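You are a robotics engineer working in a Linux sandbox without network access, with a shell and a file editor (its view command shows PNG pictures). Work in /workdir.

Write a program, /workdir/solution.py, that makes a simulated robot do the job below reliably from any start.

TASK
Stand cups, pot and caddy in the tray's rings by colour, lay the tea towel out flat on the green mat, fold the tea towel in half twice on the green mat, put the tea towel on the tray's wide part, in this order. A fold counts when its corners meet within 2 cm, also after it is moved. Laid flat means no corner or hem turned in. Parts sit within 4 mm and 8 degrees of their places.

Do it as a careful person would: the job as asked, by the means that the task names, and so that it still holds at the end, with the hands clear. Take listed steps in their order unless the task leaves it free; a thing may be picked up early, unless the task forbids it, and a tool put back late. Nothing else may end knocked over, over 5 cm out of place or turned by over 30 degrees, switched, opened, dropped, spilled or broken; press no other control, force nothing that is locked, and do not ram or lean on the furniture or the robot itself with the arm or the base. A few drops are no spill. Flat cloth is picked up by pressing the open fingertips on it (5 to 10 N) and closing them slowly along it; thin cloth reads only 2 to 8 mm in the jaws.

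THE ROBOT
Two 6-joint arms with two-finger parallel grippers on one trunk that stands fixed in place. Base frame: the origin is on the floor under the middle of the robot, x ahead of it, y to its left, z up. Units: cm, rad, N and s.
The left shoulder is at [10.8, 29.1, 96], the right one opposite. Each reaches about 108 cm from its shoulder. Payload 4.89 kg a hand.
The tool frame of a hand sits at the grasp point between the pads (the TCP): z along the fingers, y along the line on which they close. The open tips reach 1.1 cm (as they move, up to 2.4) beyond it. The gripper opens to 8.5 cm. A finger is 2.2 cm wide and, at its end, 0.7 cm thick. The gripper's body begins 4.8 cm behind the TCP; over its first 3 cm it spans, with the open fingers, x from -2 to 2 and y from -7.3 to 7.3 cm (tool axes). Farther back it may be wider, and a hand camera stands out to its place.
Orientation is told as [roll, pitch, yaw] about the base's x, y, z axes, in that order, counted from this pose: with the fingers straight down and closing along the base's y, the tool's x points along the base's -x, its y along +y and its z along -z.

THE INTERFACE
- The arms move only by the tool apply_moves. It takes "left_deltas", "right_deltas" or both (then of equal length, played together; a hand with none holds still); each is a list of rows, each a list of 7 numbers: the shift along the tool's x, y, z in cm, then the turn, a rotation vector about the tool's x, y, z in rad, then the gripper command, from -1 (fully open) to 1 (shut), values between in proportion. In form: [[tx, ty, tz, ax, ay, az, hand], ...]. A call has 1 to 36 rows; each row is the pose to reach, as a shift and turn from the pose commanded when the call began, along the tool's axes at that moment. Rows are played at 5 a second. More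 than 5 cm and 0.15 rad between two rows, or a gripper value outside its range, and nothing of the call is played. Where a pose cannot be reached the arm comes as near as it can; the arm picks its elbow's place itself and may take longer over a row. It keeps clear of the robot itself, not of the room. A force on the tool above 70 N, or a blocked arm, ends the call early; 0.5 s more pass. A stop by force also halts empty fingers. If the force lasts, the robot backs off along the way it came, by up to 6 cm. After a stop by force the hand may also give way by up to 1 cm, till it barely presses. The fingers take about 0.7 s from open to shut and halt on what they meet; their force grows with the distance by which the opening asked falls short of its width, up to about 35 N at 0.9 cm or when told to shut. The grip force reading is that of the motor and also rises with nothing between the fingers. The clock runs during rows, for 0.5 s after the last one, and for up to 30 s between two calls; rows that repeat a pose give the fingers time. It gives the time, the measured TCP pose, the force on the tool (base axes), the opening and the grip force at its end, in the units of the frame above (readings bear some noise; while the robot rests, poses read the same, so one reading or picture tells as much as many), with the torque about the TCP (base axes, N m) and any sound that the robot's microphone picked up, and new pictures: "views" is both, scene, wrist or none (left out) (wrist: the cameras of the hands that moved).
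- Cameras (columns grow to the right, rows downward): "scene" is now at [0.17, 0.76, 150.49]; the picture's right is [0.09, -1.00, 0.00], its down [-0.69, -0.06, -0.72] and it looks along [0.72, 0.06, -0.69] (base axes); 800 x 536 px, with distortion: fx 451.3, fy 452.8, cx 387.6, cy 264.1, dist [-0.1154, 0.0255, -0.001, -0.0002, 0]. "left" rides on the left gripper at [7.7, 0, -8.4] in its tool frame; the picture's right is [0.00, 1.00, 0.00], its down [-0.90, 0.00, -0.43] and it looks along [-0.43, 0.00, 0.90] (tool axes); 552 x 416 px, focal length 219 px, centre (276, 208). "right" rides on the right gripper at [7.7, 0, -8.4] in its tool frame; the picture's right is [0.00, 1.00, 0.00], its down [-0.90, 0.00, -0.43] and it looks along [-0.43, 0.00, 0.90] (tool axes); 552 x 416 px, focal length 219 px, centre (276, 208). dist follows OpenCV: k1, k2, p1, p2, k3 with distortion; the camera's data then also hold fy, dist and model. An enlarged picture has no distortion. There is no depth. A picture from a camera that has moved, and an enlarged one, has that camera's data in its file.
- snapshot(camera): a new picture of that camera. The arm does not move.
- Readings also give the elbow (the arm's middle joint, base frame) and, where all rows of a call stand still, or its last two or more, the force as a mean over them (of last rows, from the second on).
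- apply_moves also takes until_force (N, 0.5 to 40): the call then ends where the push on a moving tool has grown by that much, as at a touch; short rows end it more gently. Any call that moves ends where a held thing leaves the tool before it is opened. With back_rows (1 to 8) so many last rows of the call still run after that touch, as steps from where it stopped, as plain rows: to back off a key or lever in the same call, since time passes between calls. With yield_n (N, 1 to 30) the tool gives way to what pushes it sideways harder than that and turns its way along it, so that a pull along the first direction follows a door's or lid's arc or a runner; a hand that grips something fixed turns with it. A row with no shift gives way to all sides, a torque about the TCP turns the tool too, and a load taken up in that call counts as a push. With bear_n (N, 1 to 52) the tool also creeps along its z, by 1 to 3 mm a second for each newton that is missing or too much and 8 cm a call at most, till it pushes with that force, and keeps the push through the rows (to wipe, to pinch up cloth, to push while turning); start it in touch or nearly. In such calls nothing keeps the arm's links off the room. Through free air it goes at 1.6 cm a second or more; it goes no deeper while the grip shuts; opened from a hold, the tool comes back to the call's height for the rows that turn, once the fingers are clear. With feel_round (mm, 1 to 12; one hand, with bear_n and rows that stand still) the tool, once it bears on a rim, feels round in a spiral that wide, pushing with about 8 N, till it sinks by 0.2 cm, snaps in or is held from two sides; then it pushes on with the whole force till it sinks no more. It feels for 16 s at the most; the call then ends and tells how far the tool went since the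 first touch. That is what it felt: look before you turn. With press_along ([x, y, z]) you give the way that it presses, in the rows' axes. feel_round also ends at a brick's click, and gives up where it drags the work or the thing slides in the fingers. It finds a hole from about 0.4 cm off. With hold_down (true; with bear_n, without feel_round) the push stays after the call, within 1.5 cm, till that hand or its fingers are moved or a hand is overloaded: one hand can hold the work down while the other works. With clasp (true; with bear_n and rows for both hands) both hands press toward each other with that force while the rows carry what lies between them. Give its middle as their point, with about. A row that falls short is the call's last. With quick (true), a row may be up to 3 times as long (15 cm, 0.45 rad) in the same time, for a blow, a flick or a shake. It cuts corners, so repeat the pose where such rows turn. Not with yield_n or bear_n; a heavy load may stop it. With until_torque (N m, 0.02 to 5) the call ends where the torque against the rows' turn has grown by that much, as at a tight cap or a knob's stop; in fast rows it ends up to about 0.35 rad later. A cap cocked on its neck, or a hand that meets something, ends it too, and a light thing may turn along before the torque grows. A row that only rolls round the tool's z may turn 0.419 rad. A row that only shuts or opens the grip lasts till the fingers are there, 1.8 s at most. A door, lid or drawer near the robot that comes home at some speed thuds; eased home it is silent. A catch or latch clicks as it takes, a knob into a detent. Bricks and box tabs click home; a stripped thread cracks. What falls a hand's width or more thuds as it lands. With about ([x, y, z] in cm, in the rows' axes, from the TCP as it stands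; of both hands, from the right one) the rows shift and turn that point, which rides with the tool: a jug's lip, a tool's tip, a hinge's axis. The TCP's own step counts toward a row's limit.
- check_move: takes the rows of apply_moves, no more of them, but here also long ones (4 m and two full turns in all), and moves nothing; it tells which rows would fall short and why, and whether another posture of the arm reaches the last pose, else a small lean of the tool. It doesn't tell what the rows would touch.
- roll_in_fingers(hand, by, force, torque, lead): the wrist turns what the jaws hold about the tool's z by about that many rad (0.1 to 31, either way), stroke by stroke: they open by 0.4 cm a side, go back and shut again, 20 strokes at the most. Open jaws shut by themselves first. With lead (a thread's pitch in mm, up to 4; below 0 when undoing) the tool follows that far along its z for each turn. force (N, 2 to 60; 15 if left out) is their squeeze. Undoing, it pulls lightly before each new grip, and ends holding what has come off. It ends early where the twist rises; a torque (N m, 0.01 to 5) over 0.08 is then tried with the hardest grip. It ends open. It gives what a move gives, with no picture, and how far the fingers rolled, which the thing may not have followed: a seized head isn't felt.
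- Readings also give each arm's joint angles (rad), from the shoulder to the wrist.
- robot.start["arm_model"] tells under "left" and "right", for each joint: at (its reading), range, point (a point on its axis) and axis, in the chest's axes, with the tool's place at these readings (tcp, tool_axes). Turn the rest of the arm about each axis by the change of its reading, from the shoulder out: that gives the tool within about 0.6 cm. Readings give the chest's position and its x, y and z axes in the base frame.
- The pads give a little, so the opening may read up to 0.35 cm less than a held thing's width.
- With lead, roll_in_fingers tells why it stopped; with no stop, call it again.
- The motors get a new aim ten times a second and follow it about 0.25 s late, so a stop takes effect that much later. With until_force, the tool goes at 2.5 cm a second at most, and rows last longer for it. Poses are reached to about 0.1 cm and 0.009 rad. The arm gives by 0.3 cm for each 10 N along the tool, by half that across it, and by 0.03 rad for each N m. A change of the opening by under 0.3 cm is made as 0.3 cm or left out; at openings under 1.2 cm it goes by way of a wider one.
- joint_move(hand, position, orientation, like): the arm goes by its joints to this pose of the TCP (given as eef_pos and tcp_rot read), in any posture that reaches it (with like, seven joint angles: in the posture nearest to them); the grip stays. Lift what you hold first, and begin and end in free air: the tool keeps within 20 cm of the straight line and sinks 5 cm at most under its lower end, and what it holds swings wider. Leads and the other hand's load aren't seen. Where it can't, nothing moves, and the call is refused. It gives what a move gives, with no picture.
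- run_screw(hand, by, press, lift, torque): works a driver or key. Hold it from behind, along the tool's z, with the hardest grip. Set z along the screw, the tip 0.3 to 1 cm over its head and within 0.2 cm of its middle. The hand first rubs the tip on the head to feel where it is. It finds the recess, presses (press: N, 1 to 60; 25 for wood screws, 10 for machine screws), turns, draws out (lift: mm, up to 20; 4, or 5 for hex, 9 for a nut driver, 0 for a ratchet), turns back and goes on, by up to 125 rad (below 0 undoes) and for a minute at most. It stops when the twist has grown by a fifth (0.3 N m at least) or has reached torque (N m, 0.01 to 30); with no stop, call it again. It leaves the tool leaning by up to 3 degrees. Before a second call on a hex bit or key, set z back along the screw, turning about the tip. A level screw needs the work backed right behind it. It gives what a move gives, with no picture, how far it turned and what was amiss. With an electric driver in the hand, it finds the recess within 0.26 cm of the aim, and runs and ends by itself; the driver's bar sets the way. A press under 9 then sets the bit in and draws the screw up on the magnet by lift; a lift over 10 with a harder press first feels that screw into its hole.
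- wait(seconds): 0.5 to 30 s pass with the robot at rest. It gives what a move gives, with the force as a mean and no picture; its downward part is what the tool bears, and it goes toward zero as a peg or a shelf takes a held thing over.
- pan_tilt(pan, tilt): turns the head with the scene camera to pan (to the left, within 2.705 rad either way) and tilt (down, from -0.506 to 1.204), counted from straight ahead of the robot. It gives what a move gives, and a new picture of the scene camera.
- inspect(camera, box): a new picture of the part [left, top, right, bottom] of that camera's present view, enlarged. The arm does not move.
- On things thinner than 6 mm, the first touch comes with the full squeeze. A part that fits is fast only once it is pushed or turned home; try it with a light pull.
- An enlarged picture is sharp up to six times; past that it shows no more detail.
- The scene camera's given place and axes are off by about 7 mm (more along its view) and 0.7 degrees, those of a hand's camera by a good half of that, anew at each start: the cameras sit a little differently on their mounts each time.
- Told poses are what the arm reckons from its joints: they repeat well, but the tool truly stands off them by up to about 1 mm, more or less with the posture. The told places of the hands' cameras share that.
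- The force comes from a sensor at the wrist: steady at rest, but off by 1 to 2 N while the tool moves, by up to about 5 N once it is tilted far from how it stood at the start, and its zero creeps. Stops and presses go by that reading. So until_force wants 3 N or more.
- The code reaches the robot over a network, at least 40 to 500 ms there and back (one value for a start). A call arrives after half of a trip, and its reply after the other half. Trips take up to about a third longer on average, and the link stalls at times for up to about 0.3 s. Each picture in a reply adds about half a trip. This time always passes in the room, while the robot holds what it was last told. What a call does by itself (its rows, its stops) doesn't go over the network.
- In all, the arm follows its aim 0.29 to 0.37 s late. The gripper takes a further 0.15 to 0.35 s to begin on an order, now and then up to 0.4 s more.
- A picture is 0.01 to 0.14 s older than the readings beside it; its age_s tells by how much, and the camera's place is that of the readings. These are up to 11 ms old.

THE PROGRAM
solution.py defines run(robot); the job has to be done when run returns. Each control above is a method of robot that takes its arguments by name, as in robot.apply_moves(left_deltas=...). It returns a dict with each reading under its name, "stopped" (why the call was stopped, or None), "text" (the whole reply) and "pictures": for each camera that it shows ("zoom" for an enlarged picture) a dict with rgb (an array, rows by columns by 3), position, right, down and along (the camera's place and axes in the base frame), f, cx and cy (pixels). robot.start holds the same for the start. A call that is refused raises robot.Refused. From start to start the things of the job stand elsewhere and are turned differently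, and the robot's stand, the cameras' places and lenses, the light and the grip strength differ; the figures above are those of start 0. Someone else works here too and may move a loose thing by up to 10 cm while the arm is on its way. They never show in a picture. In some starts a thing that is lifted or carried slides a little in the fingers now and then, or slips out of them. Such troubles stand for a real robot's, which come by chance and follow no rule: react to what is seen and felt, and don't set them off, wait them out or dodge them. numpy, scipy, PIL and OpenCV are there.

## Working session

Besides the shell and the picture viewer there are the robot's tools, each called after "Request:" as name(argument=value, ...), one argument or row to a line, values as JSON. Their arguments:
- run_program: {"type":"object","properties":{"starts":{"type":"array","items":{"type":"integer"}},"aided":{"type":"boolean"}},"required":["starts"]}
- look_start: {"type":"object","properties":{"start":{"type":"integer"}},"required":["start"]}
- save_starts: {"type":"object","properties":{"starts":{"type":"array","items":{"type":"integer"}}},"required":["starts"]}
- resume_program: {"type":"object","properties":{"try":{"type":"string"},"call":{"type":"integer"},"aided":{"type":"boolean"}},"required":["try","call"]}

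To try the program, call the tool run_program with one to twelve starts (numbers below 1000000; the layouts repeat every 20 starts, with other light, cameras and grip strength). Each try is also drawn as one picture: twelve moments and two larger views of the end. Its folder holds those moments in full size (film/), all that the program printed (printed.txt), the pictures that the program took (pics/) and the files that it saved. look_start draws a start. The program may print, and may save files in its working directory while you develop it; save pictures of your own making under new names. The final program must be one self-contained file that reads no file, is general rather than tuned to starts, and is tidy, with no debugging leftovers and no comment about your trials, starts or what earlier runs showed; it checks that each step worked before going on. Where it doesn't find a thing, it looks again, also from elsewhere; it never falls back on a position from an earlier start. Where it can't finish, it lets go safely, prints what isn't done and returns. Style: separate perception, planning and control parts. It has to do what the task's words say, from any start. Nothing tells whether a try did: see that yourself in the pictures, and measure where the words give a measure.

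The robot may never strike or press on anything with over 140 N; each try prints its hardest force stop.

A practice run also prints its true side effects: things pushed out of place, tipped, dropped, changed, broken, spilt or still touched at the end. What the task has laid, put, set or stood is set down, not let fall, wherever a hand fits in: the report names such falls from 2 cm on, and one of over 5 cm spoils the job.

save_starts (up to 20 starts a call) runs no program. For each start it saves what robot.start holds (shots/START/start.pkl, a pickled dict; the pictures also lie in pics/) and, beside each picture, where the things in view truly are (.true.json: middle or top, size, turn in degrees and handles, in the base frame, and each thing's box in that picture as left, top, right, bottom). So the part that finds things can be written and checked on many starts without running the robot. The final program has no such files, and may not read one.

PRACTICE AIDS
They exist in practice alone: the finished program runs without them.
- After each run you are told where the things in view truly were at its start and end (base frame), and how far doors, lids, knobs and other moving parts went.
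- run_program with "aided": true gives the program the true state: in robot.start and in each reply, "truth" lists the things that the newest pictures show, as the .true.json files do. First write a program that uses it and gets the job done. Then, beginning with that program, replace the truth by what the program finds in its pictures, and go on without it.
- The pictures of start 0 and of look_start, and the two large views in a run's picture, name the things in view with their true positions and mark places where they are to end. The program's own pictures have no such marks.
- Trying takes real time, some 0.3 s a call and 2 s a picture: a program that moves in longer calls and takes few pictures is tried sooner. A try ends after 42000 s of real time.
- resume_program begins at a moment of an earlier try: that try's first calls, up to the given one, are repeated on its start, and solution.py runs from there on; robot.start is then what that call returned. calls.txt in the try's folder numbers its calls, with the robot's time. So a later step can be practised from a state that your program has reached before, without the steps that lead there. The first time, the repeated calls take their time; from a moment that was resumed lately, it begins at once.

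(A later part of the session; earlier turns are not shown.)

```bash
cd /workdir; cat src/24_outlines.py src/26_things.py src/30_towel.py
```

```text
# ======================================================================================
# Perception: matching the outlines of known shapes to a picture's edges
# ======================================================================================

class Edges:
    """The colour edges of a view, blurred to about `grain` cm at the distance of `near`."""

    def __init__(self, view, near, grain):
        self.view = view
        self.pixels_per_cm = view.focal[0] / distance(view.position, near)
        blur = max(0.8, grain * self.pixels_per_cm)
        smooth = cv2.GaussianBlur(np.log(view.rgb + 25.0), (0, 0), max(0.8, blur / 2))
        dx, dy = (cv2.Sobel(smooth, cv2.CV_32F, *order) for order in ((1, 0), (0, 1)))
        tensor = np.dstack([(dx * dx + dy * dy).sum(axis=2), (dx * dx - dy * dy).sum(axis=2),
                            2 * (dx * dy).sum(axis=2)])
        self.tensor = cv2.GaussianBlur(tensor, (0, 0), blur / 2)
        noise = 1.5 * np.median(self.tensor[..., 0]) + 1e-4
        self.direction = np.float32(self.tensor[..., 1:] / (self.tensor[..., :1] + noise))

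    def normals(self, points, tangents):
        step = self.view.project(points + 0.05 * tangents)[0] - self.view.project(points)[0]
        step /= np.maximum(np.linalg.norm(step, axis=-1, keepdims=True), 1e-9)
        return np.stack([-step[..., 1], step[..., 0]], axis=-1)

    @staticmethod
    def doubled(normals):
        x, y = normals[..., 0], normals[..., 1]
        return np.stack([x * x - y * y, 2 * x * y], axis=-1)

    def agreement(self, points, tangents, shifts):
        """For each shift of an outline: summed edge agreement, and how many points are seen."""
        wanted = self.doubled(self.normals(points, tangents))
        found, seen = self.view.sample(self.direction, points + shifts[:, None])
        return ((found * wanted).sum(axis=-1) * seen).sum(axis=-1), seen.sum(axis=-1)

    def nearest(self, points, tangents, reach):
        """The strongest edge within reach across each outline point: pixel, normal, weight."""
        pixels, seen = self.view.project(points)
        normals = self.normals(points, tangents)
        offsets = np.linspace(-1, 1, 25) * max(reach * self.pixels_per_cm, 1.5)
        lines = np.float32(pixels[:, None] + offsets[:, None] * normals[:, None])
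        wanted = self.doubled(normals)[:, None]
        across = (cv2.remap(self.tensor, lines, None, cv2.INTER_CUBIC)[..., 1:] * wanted).sum(-1)
        aligned = (cv2.remap(self.direction, lines, None, cv2.INTER_LINEAR) * wanted).sum(-1)
        peaks = (across >= np.roll(across, 1, axis=1)) & (across >= np.roll(across, -1, axis=1))
        peaks[:, [0, -1]] = False
        merit = peaks * np.maximum(across, 0) ** 0.25 * (1.2 - (offsets / offsets[-1]) ** 2)
        rows, best = np.arange(len(points)), np.argmax(merit, axis=1)
        weights = np.maximum(aligned[rows, best], 0) * peaks[rows, best] * seen
        return lines[rows, best], normals, weights


def best_agreement(edge_maps, outline_in, shifts):
    """Mean agreement (-1 to 1) of an outline over several views, for each shift."""
    total, count = np.zeros(len(shifts)), np.zeros(len(shifts))
    for edges in edge_maps:
        points, tangents = outline_in(edges.view)
        if len(points):
            agreement, seen = edges.agreement(points, tangents, shifts)
            total += agreement / len(points)
            count += seen / len(points)
    return total / np.maximum(count, 0.6 * len(edge_maps))


def fit_outline(edge_maps, outline_in, moved, pose, reaches):
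    """Refines a pose. outline_in(view, pose) gives the outline's points and tangents there,
    and moved(points, pose, change) the same points after a small change of the pose."""
    pose = np.array(pose, float)
    for reach in reaches:
        matches = []
        for edges in edge_maps:
            points, tangents = outline_in(edges.view, pose)
            if len(points):
                matches.append((edges, points, *edges.nearest(points, tangents, reach)))

        def misfits(change):
            parts = [weights / edges.pixels_per_cm * (normals * (
                edges.view.project(moved(points, pose, change))[0] - pixels)).sum(axis=1)
                for edges, points, pixels, normals, weights in matches]
            return np.concatenate(parts + [0.02 * change])

        pose = pose + optimize.least_squares(misfits, np.zeros(len(pose)), loss="cauchy",
                                             f_scale=reach / 4).x
    return pose


def circle(centre, radius, count):
    """Points and tangents of a level circle."""
    angles = np.arange(count) * 2 * math.pi / count
    outward = at_height(np.stack([np.cos(angles), np.sin(angles)], axis=1), 0.0)
    return centre + radius * outward, np.cross(UP, outward)


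def silhouette(view, foot, profile, count):
    """Points and tangents along the outer outline of a convex, upright, round body."""
    cloud = np.concatenate([circle(foot + z * UP, radius, 48)[0] for z, radius in profile])
    local = (cloud - view.position) @ view.axes
    if local[:, 2].min() < 1:
        return np.zeros((0, 3)), np.zeros((0, 3))
    flat = np.float32(1000 * local[:, :2] / local[:, 2:])
    order = cv2.convexHull(flat, returnPoints=False)[:, 0]
    order = np.append(order, order[0])
    travelled = np.r_[0, np.cumsum(np.linalg.norm(np.diff(flat[order], axis=0), axis=1))]
    stations = (np.arange(count) + 0.5) * travelled[-1] / count
    piece = np.searchsorted(travelled, stations) - 1
    share = (stations - travelled[piece]) / np.diff(travelled)[piece]
    steps = np.diff(cloud[order], axis=0)[piece]
    return (cloud[order[piece]] + share[:, None] * steps,
            steps / np.linalg.norm(steps, axis=1, keepdims=True))


def joined(outlines):
    return tuple(np.concatenate(part) for part in zip(*outlines))


def square_of_shifts(reach, step):
    line = np.arange(-reach, reach + step / 2, step)
    return at_height(np.array(list(itertools.product(line, line))), 0.0)


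# ======================================================================================
# Perception: cups, pot, caddy and tray
# ======================================================================================

@dataclass(frozen=True)
class Kind:
    """A round thing: its body's profile and the level circles seen on it, as (height, radius)."""
    name: str
    count: int
    has_colour: object
    profile: tuple
    circles: tuple
    height: float

    @property
    def radius(self):
        return max(radius for _, radius in self.profile)

    def outline(self, view, foot):
        return joined([silhouette(view, foot, self.profile, 40)]
                      + [circle(foot + z * UP, radius, round(8 * radius) + 4)
                         for z, radius in self.circles])


CUP = Kind("cup", 2, is_green, ((0, 2.05), (0.6, 2.22), (2, 2.65), (3.5, 2.76), (5.13, 2.8)),
           ((5.13, 2.8), (5.13, 2.48)), 5.2)
POT = Kind("pot", 1, is_white, ((0, 2.33), (0.8, 2.55), (1.7, 2.68), (2.6, 2.72), (4.24, 2.62)),
           ((4.24, 2.62), (5.45, 0.61)), 5.7)
CADDY = Kind("caddy", 1, is_red, ((0, 2.33), (4.9, 2.45), (5.68, 2.45)), ((5.68, 2.45),), 5.7)
KINDS = (CUP, POT, CADDY)


@dataclass(eq=False)
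class Thing:
    kind: Kind
    foot: np.ndarray
    score: float = 0.0


@dataclass
class Tray:
    """The tray; `yaw` points from its rings to its wide part."""
    centre: np.ndarray
    yaw: float
    table_z: float

    HALF, WALL, HEIGHT, FLOOR = 14.2, 0.6, 1.95, 0.6
    RING_ROW, RING_PITCH, RING_HEIGHT, RING_RADII = 10.16, 6.8, 1.32, (2.51, 2.96)
    DIVIDER = (6.17, 6.67)

    @property
    def floor_z(self):
        return self.table_z + self.FLOOR

    @property
    def footprint(self):
        return Rectangle(self.centre, heading(self.yaw), 2 * self.HALF, 2 * self.HALF)

    @property
    def wide_part(self):
        inner, divider = self.HALF - self.WALL, self.DIVIDER[0]
        return Rectangle(self.centre + (inner - divider) / 2 * heading(self.yaw),
                         left_of(heading(self.yaw)), 2 * inner, inner + divider)

    def seat(self, ring):
        """The middle of a ring's floor."""
        ahead = heading(self.yaw)
        return at_height(self.centre - self.RING_ROW * ahead
                         + (ring - 1.5) * self.RING_PITCH * left_of(ahead), self.floor_z)

    def ground_at(self, xy):
        return self.floor_z if self.footprint.margin(xy) > 0 else self.table_z

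    def outline(self, fine=True):
        """The top edges of rings and walls, or only their middle lines."""
        def edges_of(pair):
            return pair if fine else [np.mean(pair)]

        ahead = at_height(heading(self.yaw), 0.0)
        aside = np.cross(UP, ahead)
        top = at_height(self.centre, self.table_z + self.HEIGHT)
        parts = [circle(self.seat(ring) + (self.RING_HEIGHT - self.FLOOR) * UP, radius, 24)
                 for ring in range(4) for radius in edges_of(self.RING_RADII)]
        walls = [(sign * offset * out, run) for out, run in ((ahead, aside), (aside, ahead))
                 for sign in (-1, 1) for offset in edges_of((self.HALF - self.WALL, self.HALF))]
        walls += [(-offset * ahead, aside) for offset in edges_of(self.DIVIDER)]
        stations = np.linspace(-12, 12, 14)[:, None]
        parts += [(top + middle + stations * run, np.tile(run, (14, 1))) for middle, run in walls]
        return joined(parts)


def hidden_by(view, points, things):
    """Which points lie behind any of the things, as a camera sees them."""
    hidden = np.zeros(len(points), bool)
    for thing in things:
        for z in np.arange(0.0, thing.kind.height + 0.6, 1.0) + thing.foot[2]:
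            share = (z - points[:, 2]) / (view.position[2] - points[:, 2])
            crossing = points[:, :2] + share[:, None] * (view.position[:2] - points[:, :2])
            near = np.linalg.norm(crossing - thing.foot[:2], axis=1) < thing.kind.radius + 0.3
            hidden |= near & (share > 0)
    return hidden


def refine_tray(views, tray, things=(), reach=0.8):
    """The tray's exact pose near a guess, and how well it fits (0 to 1)."""
    def posed(pose):
        return Tray(pose[:2], pose[2] / 10, tray.table_z)

    def outline_in(view, pose):
        points, tangents = posed(pose).outline()
        shown = ~hidden_by(view, points, things) & view.project(points)[1]
        return points[shown], tangents[shown]

    def moved(points, pose, change):
        pivot = at_height(pose[:2], 0.0)
        return (points - pivot) @ turn(change[2] / 10 * UP).T + pivot + at_height(change, 0.0)

    def best_near(edge_maps, pose, span, step):
        shifts, options = square_of_shifts(span, step), []
        for twist in np.arange(-span, span + step / 2, step):
            scores = best_agreement(edge_maps, lambda view: outline_in(view, pose + twist * UP),
                                    shifts)
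            options.append((scores.max(), pose + shifts[np.argmax(scores)] + twist * UP))
        return max(options, key=lambda option: option[0])

    edge_maps = [Edges(view, at_height(tray.centre, tray.table_z), 0.05) for view in views]
    pose = best_near(edge_maps, np.r_[tray.centre, 10 * tray.yaw], reach, 0.1)[1]
    pose = fit_outline(edge_maps, outline_in, moved, pose, (0.18, 0.12))
    return posed(pose), best_near(edge_maps, pose, 0.0, 1.0)[0]


def find_tray(views, low, high, z):
    """The tray within a region, or None."""
    tops = [TopView(view, low, high, z + 1.2, 0.5) for view in views]
    wood = np.mean([np.float32(is_wood(top.rgb) & top.seen) for top in tops], axis=0)
    inside, around = disc(27), disc(42) - np.pad(disc(36), 6)
    density = (cv2.filter2D(wood, -1, inside / inside.sum(), borderType=cv2.BORDER_CONSTANT)
               - cv2.filter2D(wood, -1, around / around.sum(), borderType=cv2.BORDER_CONSTANT) / 2)
    centre = tops[0].place(np.unravel_index(np.argmax(density), density.shape))
    edge_maps = [Edges(view, at_height(centre, z), 0.4) for view in views]
    shifts, options = square_of_shifts(4.0, 0.5), []
    for yaw in np.radians(np.arange(0, 360, 3)):
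        outline = Tray(centre, yaw, z).outline(fine=False)
        scores = best_agreement(edge_maps, lambda view: outline, shifts)
        options.append((scores.max(), Tray(centre + shifts[np.argmax(scores), :2], yaw, z)))
    tray, fit = refine_tray(views, max(options, key=lambda option: option[0])[1])
    return tray if fit > 0.35 else None


def ring_kinds(views, tray):
    """The kind of thing whose colour each ring's floor has; None if they don't make the set."""
    votes = np.zeros((4, len(KINDS)))
    for view, ring in itertools.product(views, range(4)):
        colours, seen = view.sample(view.rgb, tray.seat(ring) + square_of_shifts(1.0, 0.5))
        votes[ring] += [(kind.has_colour(colours) & seen).sum() for kind in KINDS]
    kinds = [KINDS[index] for index in np.argmax(votes, axis=1)]
    return kinds if all(kinds.count(kind) == kind.count for kind in KINDS) else None


def colour_share(views, kind, feet):
    """How much of the flank has the kind's colour, if such a thing stood at each foot."""
    matching, shown = np.zeros(len(feet)), np.zeros(len(feet))
    for view in views:
        facing = at_height(view.position - feet, 0.0)
        facing /= np.linalg.norm(facing, axis=1, keepdims=True)
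        aside = np.cross(UP, facing)
        spots = np.array([feet + 1.6 * facing + step * aside + z * UP
                          for step in (-1.2, 0.0, 1.2) for z in (2.0, 3.3)])
        colours, seen = view.sample(view.rgb, spots)
        matching += (kind.has_colour(colours) & seen).sum(axis=0)
        shown += seen.sum(axis=0)
    return matching / np.maximum(shown, 6)


def refine_thing(views, thing, reach, plane=np.eye(3)[:2]):
    """A thing's exact place near a guess, with how well it fits (0 to 1).

    It is looked for along the two directions of plane: over the table, unless told otherwise.
    """
    kind, shifts = thing.kind, square_of_shifts(reach, 0.1)[:, :2] @ plane
    edge_maps = [Edges(view, thing.foot, 0.06) for view in views]
    scores = best_agreement(edge_maps, lambda view: kind.outline(view, thing.foot), shifts)
    foot = fit_outline(edge_maps, kind.outline,
                       lambda points, _, change: points + plane @ change @ plane,
                       thing.foot + shifts[np.argmax(scores)], (0.2, 0.12))
    score = best_agreement(edge_maps, lambda view: kind.outline(view, foot), np.zeros((1, 3)))
    return Thing(kind, foot, float(score[0]))


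def search_kind(views, kind, low, high, tray):
    """Places in a region where a thing of this kind seems to stand, the likeliest first."""
    block = 4.8
    edge_maps = [Edges(view, at_height((low + high) / 2, tray.table_z), 0.22) for view in views]
    shifts, candidates = square_of_shifts(block / 2, 0.3), []
    for xy in itertools.product(*(np.arange(a + block / 2, b, block) for a, b in zip(low, high))):
        middle = at_height(xy, tray.ground_at(xy))
        likely = shifts[colour_share(views, kind, middle + shifts) > 0.45]
        if len(likely):
            scores = best_agreement(edge_maps, lambda view: kind.outline(view, middle), likely)
            candidates.append(Thing(kind, middle + likely[np.argmax(scores)], scores.max()))
    found = []
    for rough in apart(candidates)[:kind.count + 3]:
        foot = at_height(rough.foot, tray.ground_at(rough.foot))
        found.append(refine_thing(views, Thing(kind, foot), 0.5))
    return [thing for thing in apart(found) if thing.score > 0.3]


def apart(things):
    """The things by falling score, without those that overlap a better one."""
    kept = []
    for thing in sorted(things, key=lambda thing: -thing.score):
        if all(distance(thing.foot[:2], other.foot[:2]) > 4.5 for other in kept):
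            kept.append(thing)
    return kept


def find_things(views, low, high, tray):
    """The cups, pot and caddy that stand in a region; some may be missing."""
    found = apart(thing for kind in KINDS for thing in search_kind(views, kind, low, high, tray))
    return [thing for kind in KINDS
            for thing in [other for other in found if other.kind is kind][:kind.count]]


# ======================================================================================
# Perception: the towel
# ======================================================================================

TOWEL_LENGTH, TOWEL_WIDTH = 43.3, 29.4
TOWEL_AREA = TOWEL_LENGTH * TOWEL_WIDTH
STRIPE_PITCH, STRIPE_WIDTH = 4.92, 1.03


def thin_blue(rgb, seen, cell):
    """Which cells of a top view are blue and too narrow for anything but a stripe."""
    blue = is_blue(rgb) & seen
    return blue & ~opened(blue, 2.0 / cell)


def stripe_spots(view, low, high, z, spacing=2.0):
    """Places at height z in a region where the towel's blue stripes are seen."""
    top = TopView(view, low, high, z, 0.25)
    stripes = thin_blue(top.rgb, top.seen, top.cell)
    spots = top.grid[stripes & heaviest_patch(closed(stripes, 12), stripes)]
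    return spacing * np.unique(np.rint(spots / spacing), axis=0)


def stripes_end(spots, outward):
    """Where the stripes of a heap end on one side, and the way that they run there."""
    near_end = spots[spots @ outward > (spots @ outward).max() - 5.0]
    gaps = (near_end[:, None] - near_end).reshape(-1, 2)
    gaps = gaps[np.linalg.norm(gaps, axis=1) < 3.0]
    way = np.linalg.eigh(gaps.T @ gaps + 0.1 * len(gaps) * np.outer(outward, outward))[1][:, 1]
    way = way * np.sign(way @ outward)
    last = near_end[near_end @ way > (near_end @ way).max() - 3.0] @ left_of(way)
    return (near_end @ way).max() * way + (last.min() + last.max()) / 2 * left_of(way), way


@dataclass(eq=False)
class Tip:
    """A point of the towel's outline that juts out, with the directions of its two edges.

    likeness (0 to 1) tells how much it looks like one of the towel's own corners; then
    `along` follows the long hem.
    """
    place: np.ndarray
    along: np.ndarray
    across: np.ndarray
    likeness: float


class TowelView:
    """The towel's outline and stripes, as one view shows them on a plain, level ground."""

    CELL = 0.15

    def __init__(self, view, ground, z, has_ground_colour):
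        corners = ground.corners(2.0)
        self.top = top = TopView(view, corners.min(axis=0), corners.max(axis=0), z + 0.15, self.CELL)
        rgb = cv2.GaussianBlur(top.rgb, (0, 0), 0.8)
        within = (ground.margin(top.grid) > 0.35) & top.seen
        self.stripes = thin_blue(rgb, within, self.CELL)
        self.bare = has_ground_colour(rgb) & within
        if self.bare.any():
            tints = np.stack(chroma(rgb), axis=-1)
            usual = np.median(tints[self.bare], axis=0)
            self.bare &= tints @ usual > usual @ usual / 2
        cloth = heaviest_patch(opened(within & ~self.bare, 2), self.stripes)
        self.outline = self.trace_outline(cloth) if (cloth & self.stripes).any() else np.zeros((0, 2))
        cloth = np.zeros(cloth.shape, np.uint8)
        if len(self.outline):
            self.outline = self.sharpened(self.outline, view, z + 0.15)
            cv2.fillPoly(cloth, [np.int32(np.rint((self.outline - top.low) / self.CELL))[:, ::-1]], 1)
        self.area = cloth.sum() * self.CELL ** 2
        self.is_open = self.area > 0.75 * TOWEL_AREA
        self.depth = (ndimage.distance_transform_edt(cloth)
                      - ndimage.distance_transform_edt(1 - cloth)) * self.CELL

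    def trace_outline(self, cloth, step=0.2):
        """Evenly spaced points round the cloth, counterclockwise."""
        contours = cv2.findContours(np.uint8(cloth), cv2.RETR_EXTERNAL, cv2.CHAIN_APPROX_NONE)[0]
        points = self.top.place(max(contours, key=len)[::-1, 0, ::-1])
        points = ndimage.gaussian_filter1d(points, 1.0, axis=0, mode="wrap")
        if cv2.contourArea(np.float32(points), oriented=True) < 0:
            points = points[::-1]
        travelled = np.r_[0, np.cumsum(np.linalg.norm(np.diff(points, axis=0), axis=1))]
        stations = np.arange(0, travelled[-1], step)
        return np.stack([np.interp(stations, travelled, axis) for axis in points.T], axis=1)

    @staticmethod
    def sharpened(outline, view, z):
        """The outline, moved sideways to where the picture changes most steeply."""
        tangents = ndimage.gaussian_filter1d(outline, 2.0, axis=0, order=1, mode="wrap")
        normals = tangents[:, ::-1] * (1, -1) / (np.linalg.norm(tangents, axis=1)[:, None] + 1e-9)
        offsets = np.arange(-0.9, 0.61, 0.05)
        colours = view.sample(view.rgb, at_height(
            outline[:, None] + offsets[:, None] * normals[:, None], z))[0]
        steepness = np.linalg.norm(ndimage.gaussian_filter1d(colours, 1.5, axis=1, order=1), axis=2)
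        shifts = offsets[np.argmax(steepness * (np.abs(offsets + 0.1) < 0.45), axis=1)]
        return outline + ndimage.median_filter(shifts, 7, mode="wrap")[:, None] * normals

    def quadrangle(self):
        return Quadrangle.fitting(self.outline)

    def middle_line_near(self, spot, across):
        """The point of the top layer's lengthwise middle line next to a spot, told by the stripes."""
        depths = np.arange(0.05, TOWEL_WIDTH, 0.1)
        pattern = (depths % STRIPE_PITCH < STRIPE_WIDTH) - STRIPE_WIDTH / STRIPE_PITCH
        band = spot + np.arange(-1.5, 1.51, 0.15)[:, None, None, None] * left_of(across)
        shifts, options = np.arange(-2.0, 2.01, 0.05), []
        for from_blue_hem in (1, -1):
            offsets = shifts[:, None] + from_blue_hem * (depths - TOWEL_WIDTH / 2)
            blue = self.top.lookup(self.stripes, band + offsets[..., None] * across).mean(axis=0)
            fits = ndimage.gaussian_filter1d(blue @ pattern, 4.0)
            options.append((fits.max(), shifts[np.argmax(fits)]))
        return spot + max(options)[1] * across

    def stripe_normals(self):
        """The direction across each stripe as a complex number of twice its angle; else zero."""
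        dx, dy = np.gradient(ndimage.gaussian_filter(np.float32(self.stripes), 2.0))
        doubled = ndimage.gaussian_filter((dx + 1j * dy) ** 2, 4.0)
        return self.stripes * doubled / (np.abs(doubled) + 1e-9)

    def striped_share(self, start, end):
        """The share of a line beside which stripes run along it, as they do by an open long hem."""
        across = left_of(unit(end - start))
        normals = self.top.lookup(self.stripe_normals, np.linspace(start, end, 24)[2:-2, None]
                                  + np.arange(-5.5, 5.6, 0.3)[:, None] * across)
        return ((normals / complex(*across) ** 2).real > 0.8).any(axis=1).mean()

    def tips(self):
        """The outline's jutting points."""
        ahead, behind = (np.roll(self.outline, shift, axis=0) - self.outline for shift in (-10, 10))
        angles = (np.arctan2(*behind.T[::-1]) - np.arctan2(*ahead.T[::-1])) % (2 * math.pi)
        sharpest = (angles == ndimage.minimum_filter1d(angles, 15, mode="wrap")) & (angles < 2.35)
        return [self.tip_at(index) for index in np.flatnonzero(sharpest)]

    def tip_at(self, index):
        """The tip at a point of the outline, read as the kind of corner that it resembles most."""
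        sides = [self.outline.take(index + way * np.arange(3, 19), axis=0, mode="wrap")
                 for way in (1, -1)]
        lines = [(side.mean(axis=0), unit(side[8:].mean(axis=0) - side[:8].mean(axis=0)))
                 for side in sides]
        (a, first), (b, second) = lines
        crossing = a + first * np.linalg.lstsq(np.c_[first, -second], b - a, rcond=None)[0][0]
        place = crossing if distance(crossing, self.outline[index]) < 0.8 else self.outline[index]
        bend = max(np.abs((side - middle) @ left_of(way)).max()
                   for side, (middle, way) in zip(sides, lines))
        squareness = math.exp(-(first @ second / 0.45) ** 2 - (bend / 0.5) ** 2)
        squareness *= self.top.lookup(self.bare, place - 0.7 * unit(first + second))
        return max((Tip(place, along, across, squareness * self.match(place, along, across, blue_hem))
                    for along, across in ((first, second), (second, first))
                    for blue_hem in (True, False)), key=lambda tip: tip.likeness)

    def match(self, corner, along, across, blue_hem):
        """How well (0 to 1) the stripes next to a point are those at a corner of the towel."""
        def blue_at(depths):
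            runs = np.linspace(0.6, 3.6, 11)[:, None, None]
            return self.top.lookup(self.stripes, corner + runs * along + depths[:, None] * across)

        white_width = TOWEL_WIDTH % STRIPE_PITCH - STRIPE_WIDTH
        stripe = (0.0 if blue_hem else white_width) + STRIPE_WIDTH * np.array([0.15, 0.5, 0.85])
        gap = (STRIPE_WIDTH if blue_hem else 0.0) + np.linspace(0.5, white_width - 0.7, 6)
        return float(blue_at(stripe).any(axis=1).mean() * (1 - blue_at(gap).mean()) ** 4)
```

```bash
cd /workdir; cat src/40_reach.py src/42_grasps.py src/44_pinches.py src/46_tracks.py
```

```text
# ======================================================================================
# Planning: what the arms reach, and the hand's shape
# ======================================================================================

HANDS = ("left", "right")
CAMERA_PLACE = np.array([7.7, 0.0, -8.4])
CAMERA_AXES = np.array([[0.0, 1.0, 0.0], [-0.903, 0.0, -0.43], [-0.43, 0.0, 0.903]])
CAMERA_AIM = np.array([-0.243, 0.0, 0.97])
FINGER_HALF_WIDTH, FINGER_THICKNESS = 1.1, 0.75


class Trouble(Exception):
    """A step cannot go on as it was planned."""


class Arm:
    """Which poses one arm can take, from the robot's description of its joints."""

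    def __init__(self, start, hand):
        model = start["arm_model"][hand]
        points, axes = np.array(model["point"], float), np.array(model["axis"], float)
        tcp, fingers = np.array(model["tcp"], float), np.array(model["tool_axes"][2], float)
        links = np.diff(points[[1, 3, 4]], axis=0)
        self.base = points[0] + start["chest position"]
        self.span = np.linalg.norm(np.cross(links, axes[1]), axis=1).sum()
        self.wrist_length = abs((points[6] - points[5]) @ axes[5])
        self.hand_length = (tcp - points[5]) @ fingers
        self.side_offset = (tcp - self.hand_length * fingers - points[0]) @ axes[1]
        self.roll_limit = model["range"][6][1] - 0.15
        self.turns_yaw = np.array([axes[0, 2], 0, 0, 0, 0, 0, axes[6, 2]])

    def rough_yaw(self, joint_angles):
        """The hand's yaw with its whole turns, which the orientation alone doesn't tell."""
        return float(self.turns_yaw @ joint_angles)

    def outward(self, place):
        return unit(place[:2] - self.base[:2])

    def reaches(self, pose, spare=1.2):
        fingers = pose.axes[:, 2]
        wrist = pose.position - self.hand_length * fingers - self.base
        azimuth = angle_of(wrist) - math.asin(self.side_offset / max(math.hypot(*wrist[:2]), 20))
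        hinge = at_height(left_of(heading(azimuth)), 0.0)
        forearm_end = wrist - self.wrist_length * unit(np.cross(fingers, hinge))
        stretch = np.linalg.norm(np.cross(forearm_end, hinge))
        return stretch < self.span - spare and abs(pose.yaw - azimuth) < self.roll_limit

    def placing(self, tool_point, place, yaw, lean=(0.0, 0.0)):
        """The pose that puts a tool point at a place, leaned outward as far as that takes."""
        for extra in np.arange(0.0, 1.2, 0.04):
            pose = Pose.placing(tool_point, place, yaw, lean + extra * self.outward(place))
            if self.reaches(pose):
                return pose
        raise Trouble(f"{np.round(place)} is out of reach")

    def eased(self, pose):
        """The pose itself or, if it is a little too far, leaned outward about the fingertips."""
        if self.reaches(pose, 0.7):
            return pose
        return self.placing(SHUT_TIP, pose.place_of(SHUT_TIP), pose.yaw, pose.lean)

    def viewpoint(self, target, standoff, yaw=0.0, tilt=0.0):
        """A pose from which the hand's camera has the target in view, clear of the fingers."""
        return self.placing(CAMERA_PLACE + standoff * CAMERA_AIM, target, yaw, tilt * heading(yaw))


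def tip_reach(opening):
    """How far the fingertips stand out beyond the TCP."""
    return math.sqrt(5.7 ** 2 - (opening / 2 - 0.5) ** 2) - 3.3


SHUT_TIP = tip_reach(0.0) * UP


def hand_shape(opening):
    """The hand as balls in tool axes: their centres and radii."""
    tip, inner = tip_reach(opening), opening / 2
    balls = [(x, side * (inner + y), tip - back, 0.0) for side in (-1, 1)
             for x in (-FINGER_HALF_WIDTH, 0.0, FINGER_HALF_WIDTH)
             for y in (0.0, FINGER_THICKNESS) for back in (0.0, 1.2, 2.4, 3.6)]
    balls += [(x, side * (inner + y), tip - back, 0.7) for side in (-1, 1) for x in (-0.7, 0.7)
              for y, back in ((1.0, 4.4), (1.8, 5.4), (2.4, 6.8))]
    balls += [(0.0, y, -6.8, 2.0) for y in np.linspace(-inner - 1, inner + 1, 5)]
    balls += [(0.0, 0.0, z, 4.2) for z in (-11.0, -15.0, -19.0)] + [(0.0, 0.0, -24.0, 6.0)]
    balls += [(CAMERA_PLACE[0], y, CAMERA_PLACE[2] - 1.0, 2.8) for y in (-1.0, 1.0)]
    balls = np.array(balls)
    return balls[:, :3], balls[:, 3]


def path_rows(paths, pace):
    """Poses for each row along the hands' paths, evenly spaced and gentle at both ends."""
    rows = {hand: [] for hand in paths}
    legs = len(next(iter(paths.values()))) - 1
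    for leg in range(legs):
        ends = {hand: path[leg:leg + 2] for hand, path in paths.items()}
        count = math.ceil(max(max(distance(a.position, b.position) / pace, a.turn_to(b) / 0.14)
                              for a, b in ends.values()) + 1e-6)
        marks = list(np.arange(1.0, count + 1))
        if count > 1:
            marks = [0.4] * (leg == 0) + marks[:-1] + [count - 0.4] * (leg == legs - 1) + marks[-1:]
        for hand, (a, b) in ends.items():
            rows[hand] += [a.toward(b, mark / count) for mark in marks]
    return rows


# ======================================================================================
# Planning: how to hold a round thing on its way to a ring
# ======================================================================================

PAD_POINT = np.array([0.0, 0.0, 0.9])
CARRY_HEIGHT = 7.2
PICK_GAP, RELEASE_GAP, SQUEEZE = 1.6, 0.6, 0.7


@dataclass
class Grasp:
    """Jaws round an upright thing, leaned about their closing line so that it stays upright."""
    yaw: float
    lean: float
    lift: float = 0.0

    @property
    def foot_in_hand(self):
        """Where the thing's foot is meant to be, in tool axes."""
        sine, cosine = math.sin(self.lean), math.cos(self.lean)
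        height = 1.95 + self.lift + cosine + FINGER_HALF_WIDTH * abs(sine)
        return PAD_POINT + height * np.array([sine, 0.0, cosine])

    def holding(self, tool_point, place):
        return Pose.placing(tool_point, place, self.yaw, self.lean * heading(self.yaw))

    def pose(self, foot):
        return self.holding(self.foot_in_hand, foot)


class Obstacles:
    """What stands on the table: the tray, upright things and the heaped towel."""

    def __init__(self, tray, things, towel_spots):
        self.tray = tray
        self.posts = np.array([[*thing.foot[:2], thing.kind.radius, thing.foot[2] + thing.kind.height]
                               for thing in things]).reshape(-1, 4)
        self.soft_posts = np.array([[*spot, 1.5, tray.table_z + 5.0]
                                    for spot in towel_spots]).reshape(-1, 4)

    @staticmethod
    def room(aside, above):
        return np.hypot(np.maximum(aside, 0), np.maximum(above, 0)) + np.minimum(
            np.maximum(aside, above), 0)

    def room_to_posts(self, posts, centres, radii):
        aside = np.linalg.norm(centres[:, None, :2] - posts[:, :2], axis=2) - posts[:, 2]
        room = self.room(aside, centres[:, 2:] - posts[:, 3]) - radii[:, None]
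        return room.min(initial=math.inf)

    def leave_room_for(self, pinch):
        """Whether a hand that pinches cloth is clear of the things and of the tray's walls."""
        centres, radii = hand_shape(pinch.opening)
        room = max(-self.tray.footprint.margin(pinch.spot), self.tray.wide_part.margin(pinch.spot))
        return (room > pinch.opening / 2 + 1.3
                and self.room_to_posts(self.posts, pinch.pose.place_of(centres), radii) > 0.5)

    def crowding(self, pose, shape):
        """A cost for how near the hand comes to anything; infinite where it would touch."""
        centres, radii = pose.place_of(shape[0]), shape[1]
        heights = centres[:, 2] - self.tray.table_z
        to_tray = self.room(-self.tray.footprint.margin(centres), heights - Tray.HEIGHT)
        to_things = self.room_to_posts(self.posts, centres, radii)
        to_flats = (np.minimum(to_tray, heights) - radii).min()
        if min(to_things, to_flats) < 0.25:
            return math.inf
        return (0.5 / min(to_things, 1.8) + 0.1 / min(to_flats, 0.6)
                + 0.15 * max(0.0, -self.room_to_posts(self.soft_posts, centres, radii)))


def plan_carry(arm, thing, goal, obstacles):
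    """The cheapest way to bring a thing to a goal: cost, grasp at its place, grasp at the goal."""
    def options(foot, gap, lean, lift):
        shape = hand_shape(2 * thing.kind.radius + gap)
        rise = (obstacles.tray.table_z + CARRY_HEIGHT - foot[2]) * UP
        for yaw in np.arange(-3.2, 3.2, 0.16):
            grasp = Grasp(yaw, lean, lift)
            pose = grasp.pose(foot)
            if arm.reaches(pose.shifted(rise), 1.5) and arm.reaches(pose, 1.5):
                cost = obstacles.crowding(pose, shape) + 0.04 * abs(yaw)
                if cost < math.inf:
                    yield cost, grasp

    best = (math.inf, None, None)
    for lean, lift in sorted(itertools.product(np.arange(-0.9, 0.91, 0.1), (0.0, 0.6)),
                             key=lambda pair: abs(pair[0])):
        extra = 1.2 * lean ** 2 + 0.5 * lift
        if extra < best[0]:
            ends = itertools.product(options(thing.foot, PICK_GAP, lean, lift),
                                     options(goal, RELEASE_GAP, lean, lift))
            plans = [(extra + a + b + 0.06 * abs(pick.yaw - place.yaw), pick, place)
                     for (a, pick), (b, place) in ends]
            best = min(plans + [best], key=lambda plan: plan[0])
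    return best


def ring_order(arm, tray):
    """The rings along their row from the far end on, so that the hand needn't reach over any."""
    far_first = distance(tray.seat(0), arm.base) > distance(tray.seat(3), arm.base)
    return (0, 1, 2, 3) if far_first else (3, 2, 1, 0)


# ======================================================================================
# Planning: where to pinch the towel
# ======================================================================================

AHEAD, LEFTWARD = np.array([1.0, 0.0]), np.array([0.0, 1.0])
SIDE = {"left": 1, "right": -1}
TRAIL = {hand: unit([0.35, side]) for hand, side in SIDE.items()}  # from a hand to the tail it lays
PINCH_OPENINGS = {1: 3.5, 2: 6.0, 4: 8.0}  # by layers: only a high ridge takes the lower ones along


@dataclass
class Pinch:
    """Open fingertips set down at a spot; the ridge that they raise has the hand's yaw."""
    arm: Arm
    spot: np.ndarray
    ridge: np.ndarray
    opening: float
    pose: Pose

    def at(self, xy, z, turned=0.0, lean=(0.0, 0.0)):
        """The pose that has the shut fingertips at another place."""
        return self.arm.placing(SHUT_TIP, at_height(xy, z), self.pose.yaw + turned, np.array(lean))


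def turn_between(first, second):
    return wrap(angle_of(second) - angle_of(first))


def plan_pinch(arm, spot, ridge, z, opening, later_ridge=None):
    """The handiest way to set both fingertips down astride a ridge, or None; and its cost.

    The hand leans only about its closing line. With a later ridge, it may face either way,
    and has room to be turned to that.
    """
    half_turns = (0,) if later_ridge is None else (0, -1, 1, -2, 2)
    turned = 0.0 if later_ridge is None else turn_between(ridge, later_ridge)
    best = (None, math.inf)
    for half_turn, lean in itertools.product(half_turns, np.arange(-0.7, 0.71, 0.05)):
        yaw = angle_of(ridge) + half_turn * math.pi
        cost = 2 * lean ** 2 + 0.3 * (half_turn % 2) + 0.03 * abs(yaw)
        if cost < best[1] and abs(yaw + turned) < arm.roll_limit - 0.7:
            tips = at_height(spot, z + FINGER_HALF_WIDTH * abs(math.sin(lean)))
            pose = Pose.placing(tip_reach(opening) * UP, tips, yaw, lean * heading(yaw))
            if arm.reaches(pose) and arm.reaches(pose.shifted(4.0 * UP)):
                best = (Pinch(arm, spot, ridge, opening, pose), cost)
    return best


def spot_near(towel, tip, ridge, opening, spare):
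    """The place next to a tip at which both fingertips come down well within the cloth."""
    spots = tip.place + square_of_shifts(7.0, 0.2)[:, :2]
    spots = np.vstack([spots[towel.top.lookup(towel.depth, spots) > 0], tip.place])
    pads = np.array([a * FINGER_HALF_WIDTH * ridge + b * opening / 2 * left_of(ridge)
                     for a in (-1, 1) for b in (-1, 1)])
    depths = towel.top.lookup(towel.depth, spots[:, None] + pads).min(axis=1)
    return spots[np.argmin(np.linalg.norm(spots - tip.place, axis=1)
                           + 4.0 * spare * np.maximum(spare - depths, 0))]


class Misses:
    """Where the towel was tried in vain; there the next pinch goes further in, and wider."""

    def __init__(self):
        self.places = []

    def count(self, place):
        return sum(distance(place, other) < 6.0 for other in self.places)


def plan_tip_pinch(arm, towel, tip, ridge, z, misses, later_ridge):
    """A pinch at a tip, and its cost. If the arm can't reach it otherwise, it is set askew."""
    count = min(misses.count(tip.place), 3)
    opening = PINCH_OPENINGS[1] + 0.7 * count
    for skew in (0.0, 0.3, -0.3, 0.6, -0.6):
        skewed = heading(angle_of(ridge) + skew)
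        spot = spot_near(towel, tip, skewed, opening, 0.75 + 0.4 * count)
        pinch, cost = plan_pinch(arm, spot, skewed, z, opening, later_ridge)
        if pinch:
            return pinch, cost + abs(skew)
    return None, math.inf


def plan_spread(arms, towel, z, misses, shunned_way):
    """Pinches at the two tips that are likeliest to be the ends of a long hem, or None; and the
    way in which to lay the towel out, which is such that the hem leads and doesn't fold back."""
    best = (0.0, None, None)
    for pair in itertools.permutations(towel.tips(), 2):
        span, line = distance(pair[0].place, pair[1].place), unit(pair[0].place - pair[1].place)
        may_be_hem = span < TOWEL_LENGTH + 2
        if span < TOWEL_WIDTH + 1 or line[1] < 0.3 or (towel.is_open and not may_be_hem):
            continue
        corners = [tip for hand, tip in zip(HANDS, pair) if -SIDE[hand] * tip.along @ line > 0.92]
        as_hem = (may_be_hem * (1 + 2 * sum(tip.likeness for tip in corners))
                  * towel.striped_share(pair[0].place, pair[1].place) ** 2)
        merit = (math.prod((0.4 + tip.likeness) * 0.6 ** misses.count(tip.place) for tip in pair)
                 * (0.5 + as_hem) * min(span / TOWEL_LENGTH, 1.05) ** 4)
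        pinches = {}
        for hand, tip in zip(HANDS, pair):
            pinches[hand], cost = plan_tip_pinch(arms[hand], towel, tip, -SIDE[hand] * line, z,
                                                 misses, -SIDE[hand] * LEFTWARD)
            merit *= math.exp(-0.5 * cost)
        body_is_near = sum(tip.likeness * tip.across @ left_of(line) for tip in corners) > 0.5
        way = AHEAD if body_is_near else -AHEAD
        merit *= 0.3 if way @ shunned_way > 0.5 else 1.0
        if merit > best[0]:
            best = (merit, pinches, way)
    return best[1:]


def plan_lift(arms, towel, z, misses):
    """A hand and its pinch at the tip that is likeliest to be a corner, or None."""
    best = (0.0, None)
    for tip, hand in itertools.product(towel.tips(), HANDS):
        pinch, cost = plan_tip_pinch(arms[hand], towel, tip, unit(tip.along + tip.across), z,
                                     misses, TRAIL[hand])
        merit = ((0.3 + tip.likeness) * distance(tip.place, towel.outline.mean(axis=0))
                 * 0.5 ** misses.count(tip.place) * math.exp(-cost))
        if merit > best[0]:
            best = (merit, (hand, pinch))
    return best[1]


def plan_fetch(arm, spots, obstacles, misses):
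    """A pinch on a heap that is known by its stripes: at its left end, else where there is room."""
    heap = Rectangle.around(spots)
    end, outward = stripes_end(spots, heap.along * np.sign(heap.along[1]))
    places = [end - inset * outward for inset in (2.6, 4.0)]
    places += sorted(spots[::max(len(spots) // 40, 1)], key=lambda spot: distance(spot, end))
    for spot in places[min(misses.count(end), 1):]:
        opening = PINCH_OPENINGS[1] + 1.2 * min(misses.count(spot), 3)
        z = obstacles.tray.ground_at(spot)
        pinch, _ = plan_pinch(arm, spot, -outward, z, opening, TRAIL["left"])
        if pinch and misses.count(spot) < 4 and obstacles.leave_room_for(pinch):
            return pinch
    return None


def plan_stroke(arm, spot, shift, z):
    """First and last pose of a hand that presses on the towel at a spot and shifts it."""
    ends = at_height([spot, spot + shift], 0.0)
    farther = max(ends, key=lambda end: distance(end[:2], arm.base[:2]))
    pinch, _ = plan_pinch(arm, farther[:2], AHEAD, z, PINCH_OPENINGS[1])
    if pinch is None:
        raise Trouble("the towel's far side is out of reach")
    return [pinch.pose.shifted(end - farther) for end in ends]


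def plan_slide(arms, towel, way, goal_x, least, z):
    """Strokes that slide the towel's leading corners the given way, to goal_x but at least so far."""
    inside = towel.top.grid[towel.depth > 2.7]
    spots = {hand: inside[np.argmax(inside @ (way + SIDE[hand] * LEFTWARD))] for hand in HANDS}
    if spots["left"][1] - spots["right"][1] < 20:
        raise Trouble("the towel offers no two corners to slide it by")
    wanted = np.array([(goal_x - spot[0]) * way[0] - 2.7 for spot in spots.values()])
    shifts = np.clip(wanted.mean(), least, 12.0) + np.clip(wanted - wanted.mean(), -2.0, 2.0)
    return {hand: plan_stroke(arms[hand], spots[hand], shift * way, z)
            for hand, shift in zip(HANDS, shifts)}


def plan_squaring(arms, outline, z):
    """Strokes that draw the ends of a skewed towel's shorter diagonal apart."""
    ends = outline.diagonals[0]
    way = unit(ends[0] - ends[1])
    return {hand: plan_stroke(arms[hand], end - SIDE[hand] * 5.0 * way,
                              SIDE[hand] * (outline.skew / 4 + 0.3) * way, z)
            for hand, end in zip(HANDS, ends)}


def plan_crease(arms, ends, z, layers):
    """Pinches near the ends of a crease that is to be; the first end is the left hand's."""
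    way, pinches = unit(ends[0] - ends[1]), {}
    for hand, end in zip(HANDS, ends):
        ridge = -SIDE[hand] * way if abs(way[1]) > 0.7 else way * np.sign(way[0])
        spot = end - SIDE[hand] * (1.6 + 0.2 * layers) * way
        pinches[hand], _ = plan_pinch(arms[hand], spot, ridge, z, PINCH_OPENINGS[layers])
    if not all(pinches.values()):
        raise Trouble("the towel's middle line is out of reach")
    return pinches


def second_crease(towel):
    """The ends of the line on which a half-folded towel is to be creased, the left one first;
    and how far the lower layer lies beyond the upper one at the open end."""
    half = towel.quadrangle
    across = unit(half.point(1, 0) - half.point(-1, 0))
    first, second = (towel.middle_line_near(half.point(0, aside), across) for aside in (0.55, -0.75))
    way = unit(first - second)
    ends = [first + (half.point(0, aside) - first) @ way * way for aside in (1, -1)]
    return ends, 2 * (half.point(0, -1) - ends[1]) @ across


# ======================================================================================
# Planning: the paths that lay, fold and drag the towel
# ======================================================================================

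@dataclass
class Hold:
    """Two pinches that are carried as one. A bearing is that from the right one to the left."""
    pinches: dict

    def __post_init__(self):
        left, right = (self.pinches[hand].spot for hand in HANDS)
        self.middle, self.bearing = (left + right) / 2, angle_of(left - right)
        self.span = distance(left, right)

    def paths(self, stations):
        """Each hand's poses at stations of middle, z, bearing and, if given, lean."""
        return {hand: [pinch.at(middle + SIDE[hand] * self.span / 2 * heading(bearing), z,
                                wrap(bearing - self.bearing), *lean)
                       for middle, z, bearing, *lean in stations]
                for hand, pinch in self.pinches.items()}

    def lifting(self, middle, bearing, table_z, height):
        """Stations that lift the cloth clear and then bring it over another place."""
        return [(self.middle + gone * (middle - self.middle), table_z + risen * height,
                 self.bearing + gone * wrap(bearing - self.bearing))
                for gone, risen in ((0.0, 0.3), (0.1, 0.8), (0.5, 1.0), (1.0, 1.0))]


def laying_track(hang, travel, last_height, glide=9.0):
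    """(Distance gone, height) of a hand that lays hanging cloth out behind itself.

    The tail starts well clear and glides onto the table at a shallow angle, so that it isn't
    turned under. At the end the cloth is dragged a little, which smooths it.
    """
    return [(0.0, hang + 2.8), (glide, hang - 0.3 * glide + 1.1),
            (min(0.85 * hang + 0.67 * glide, travel - 4.0), 0.2 * hang + 1.0),
            (travel - 2.0, last_height + 1.0), (travel, last_height)]


def rounded(corners):
    """A smooth path along a polygon."""
    points = np.array(corners, float)
    for _ in range(3):
        cuts = np.minimum(0.25, 6.0 / np.linalg.norm(np.diff(points, axis=0), axis=1))[:, None]
        steps = np.diff(points, axis=0) * cuts
        inner = np.stack([points[:-1] + steps, points[1:] - steps], axis=1).reshape(-1, 2)
        points = np.vstack([points[:1], inner[1:-1], points[-1:]])
    return points


def trailing_headings(path, first, length=4.0):
    """The headings along a path of something that is towed and starts with the first."""
    headings = [first]
    for step in np.diff(path, axis=0):
        askew = wrap(angle_of(step) - headings[-1])
        headings.append(headings[-1] + askew * (1 - math.exp(-np.linalg.norm(step) / length)))
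    return headings


def way_into(tray):
    """The direction in which to enter the wide part, over one of its short sides."""
    along = tray.wide_part.along
    return along * np.sign(along @ (AHEAD + LEFTWARD))


def towing_track(tray, start, first_heading, lead):
    """(Place, z, heading) of a hand that tows the folded towel low over the table and the rim.

    It ends as far beyond the wide part's middle as the hand leads the towel's middle. Hanging
    freely, the layers would shift against each other.
    """
    way, middle = way_into(tray), tray.wide_part.centre
    run_up = middle - (Tray.HALF + 11.0) * way
    swing = 2.0 * unit(run_up - start) @ left_of(way) * left_of(way)  # the tail cuts the corner
    corners = rounded([start, run_up + swing, middle + lead * way])
    gone = np.r_[0, np.cumsum(np.linalg.norm(np.diff(corners, axis=0), axis=1))]
    stations = np.linspace(0, gone[-1], int(gone[-1] / 2.2) + 2)
    path = np.stack([np.interp(stations, gone, axis) for axis in corners.T], axis=1)
    past_rim = stations - (gone[-1] - lead - Tray.HALF)
    heights = np.interp(past_rim, (-14.0, -5.0, 3.0, Tray.HALF + lead), (3.0, 6.3, 6.3, 1.7))
    return list(zip(path, tray.table_z + heights, trailing_headings(path, first_heading)))
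```

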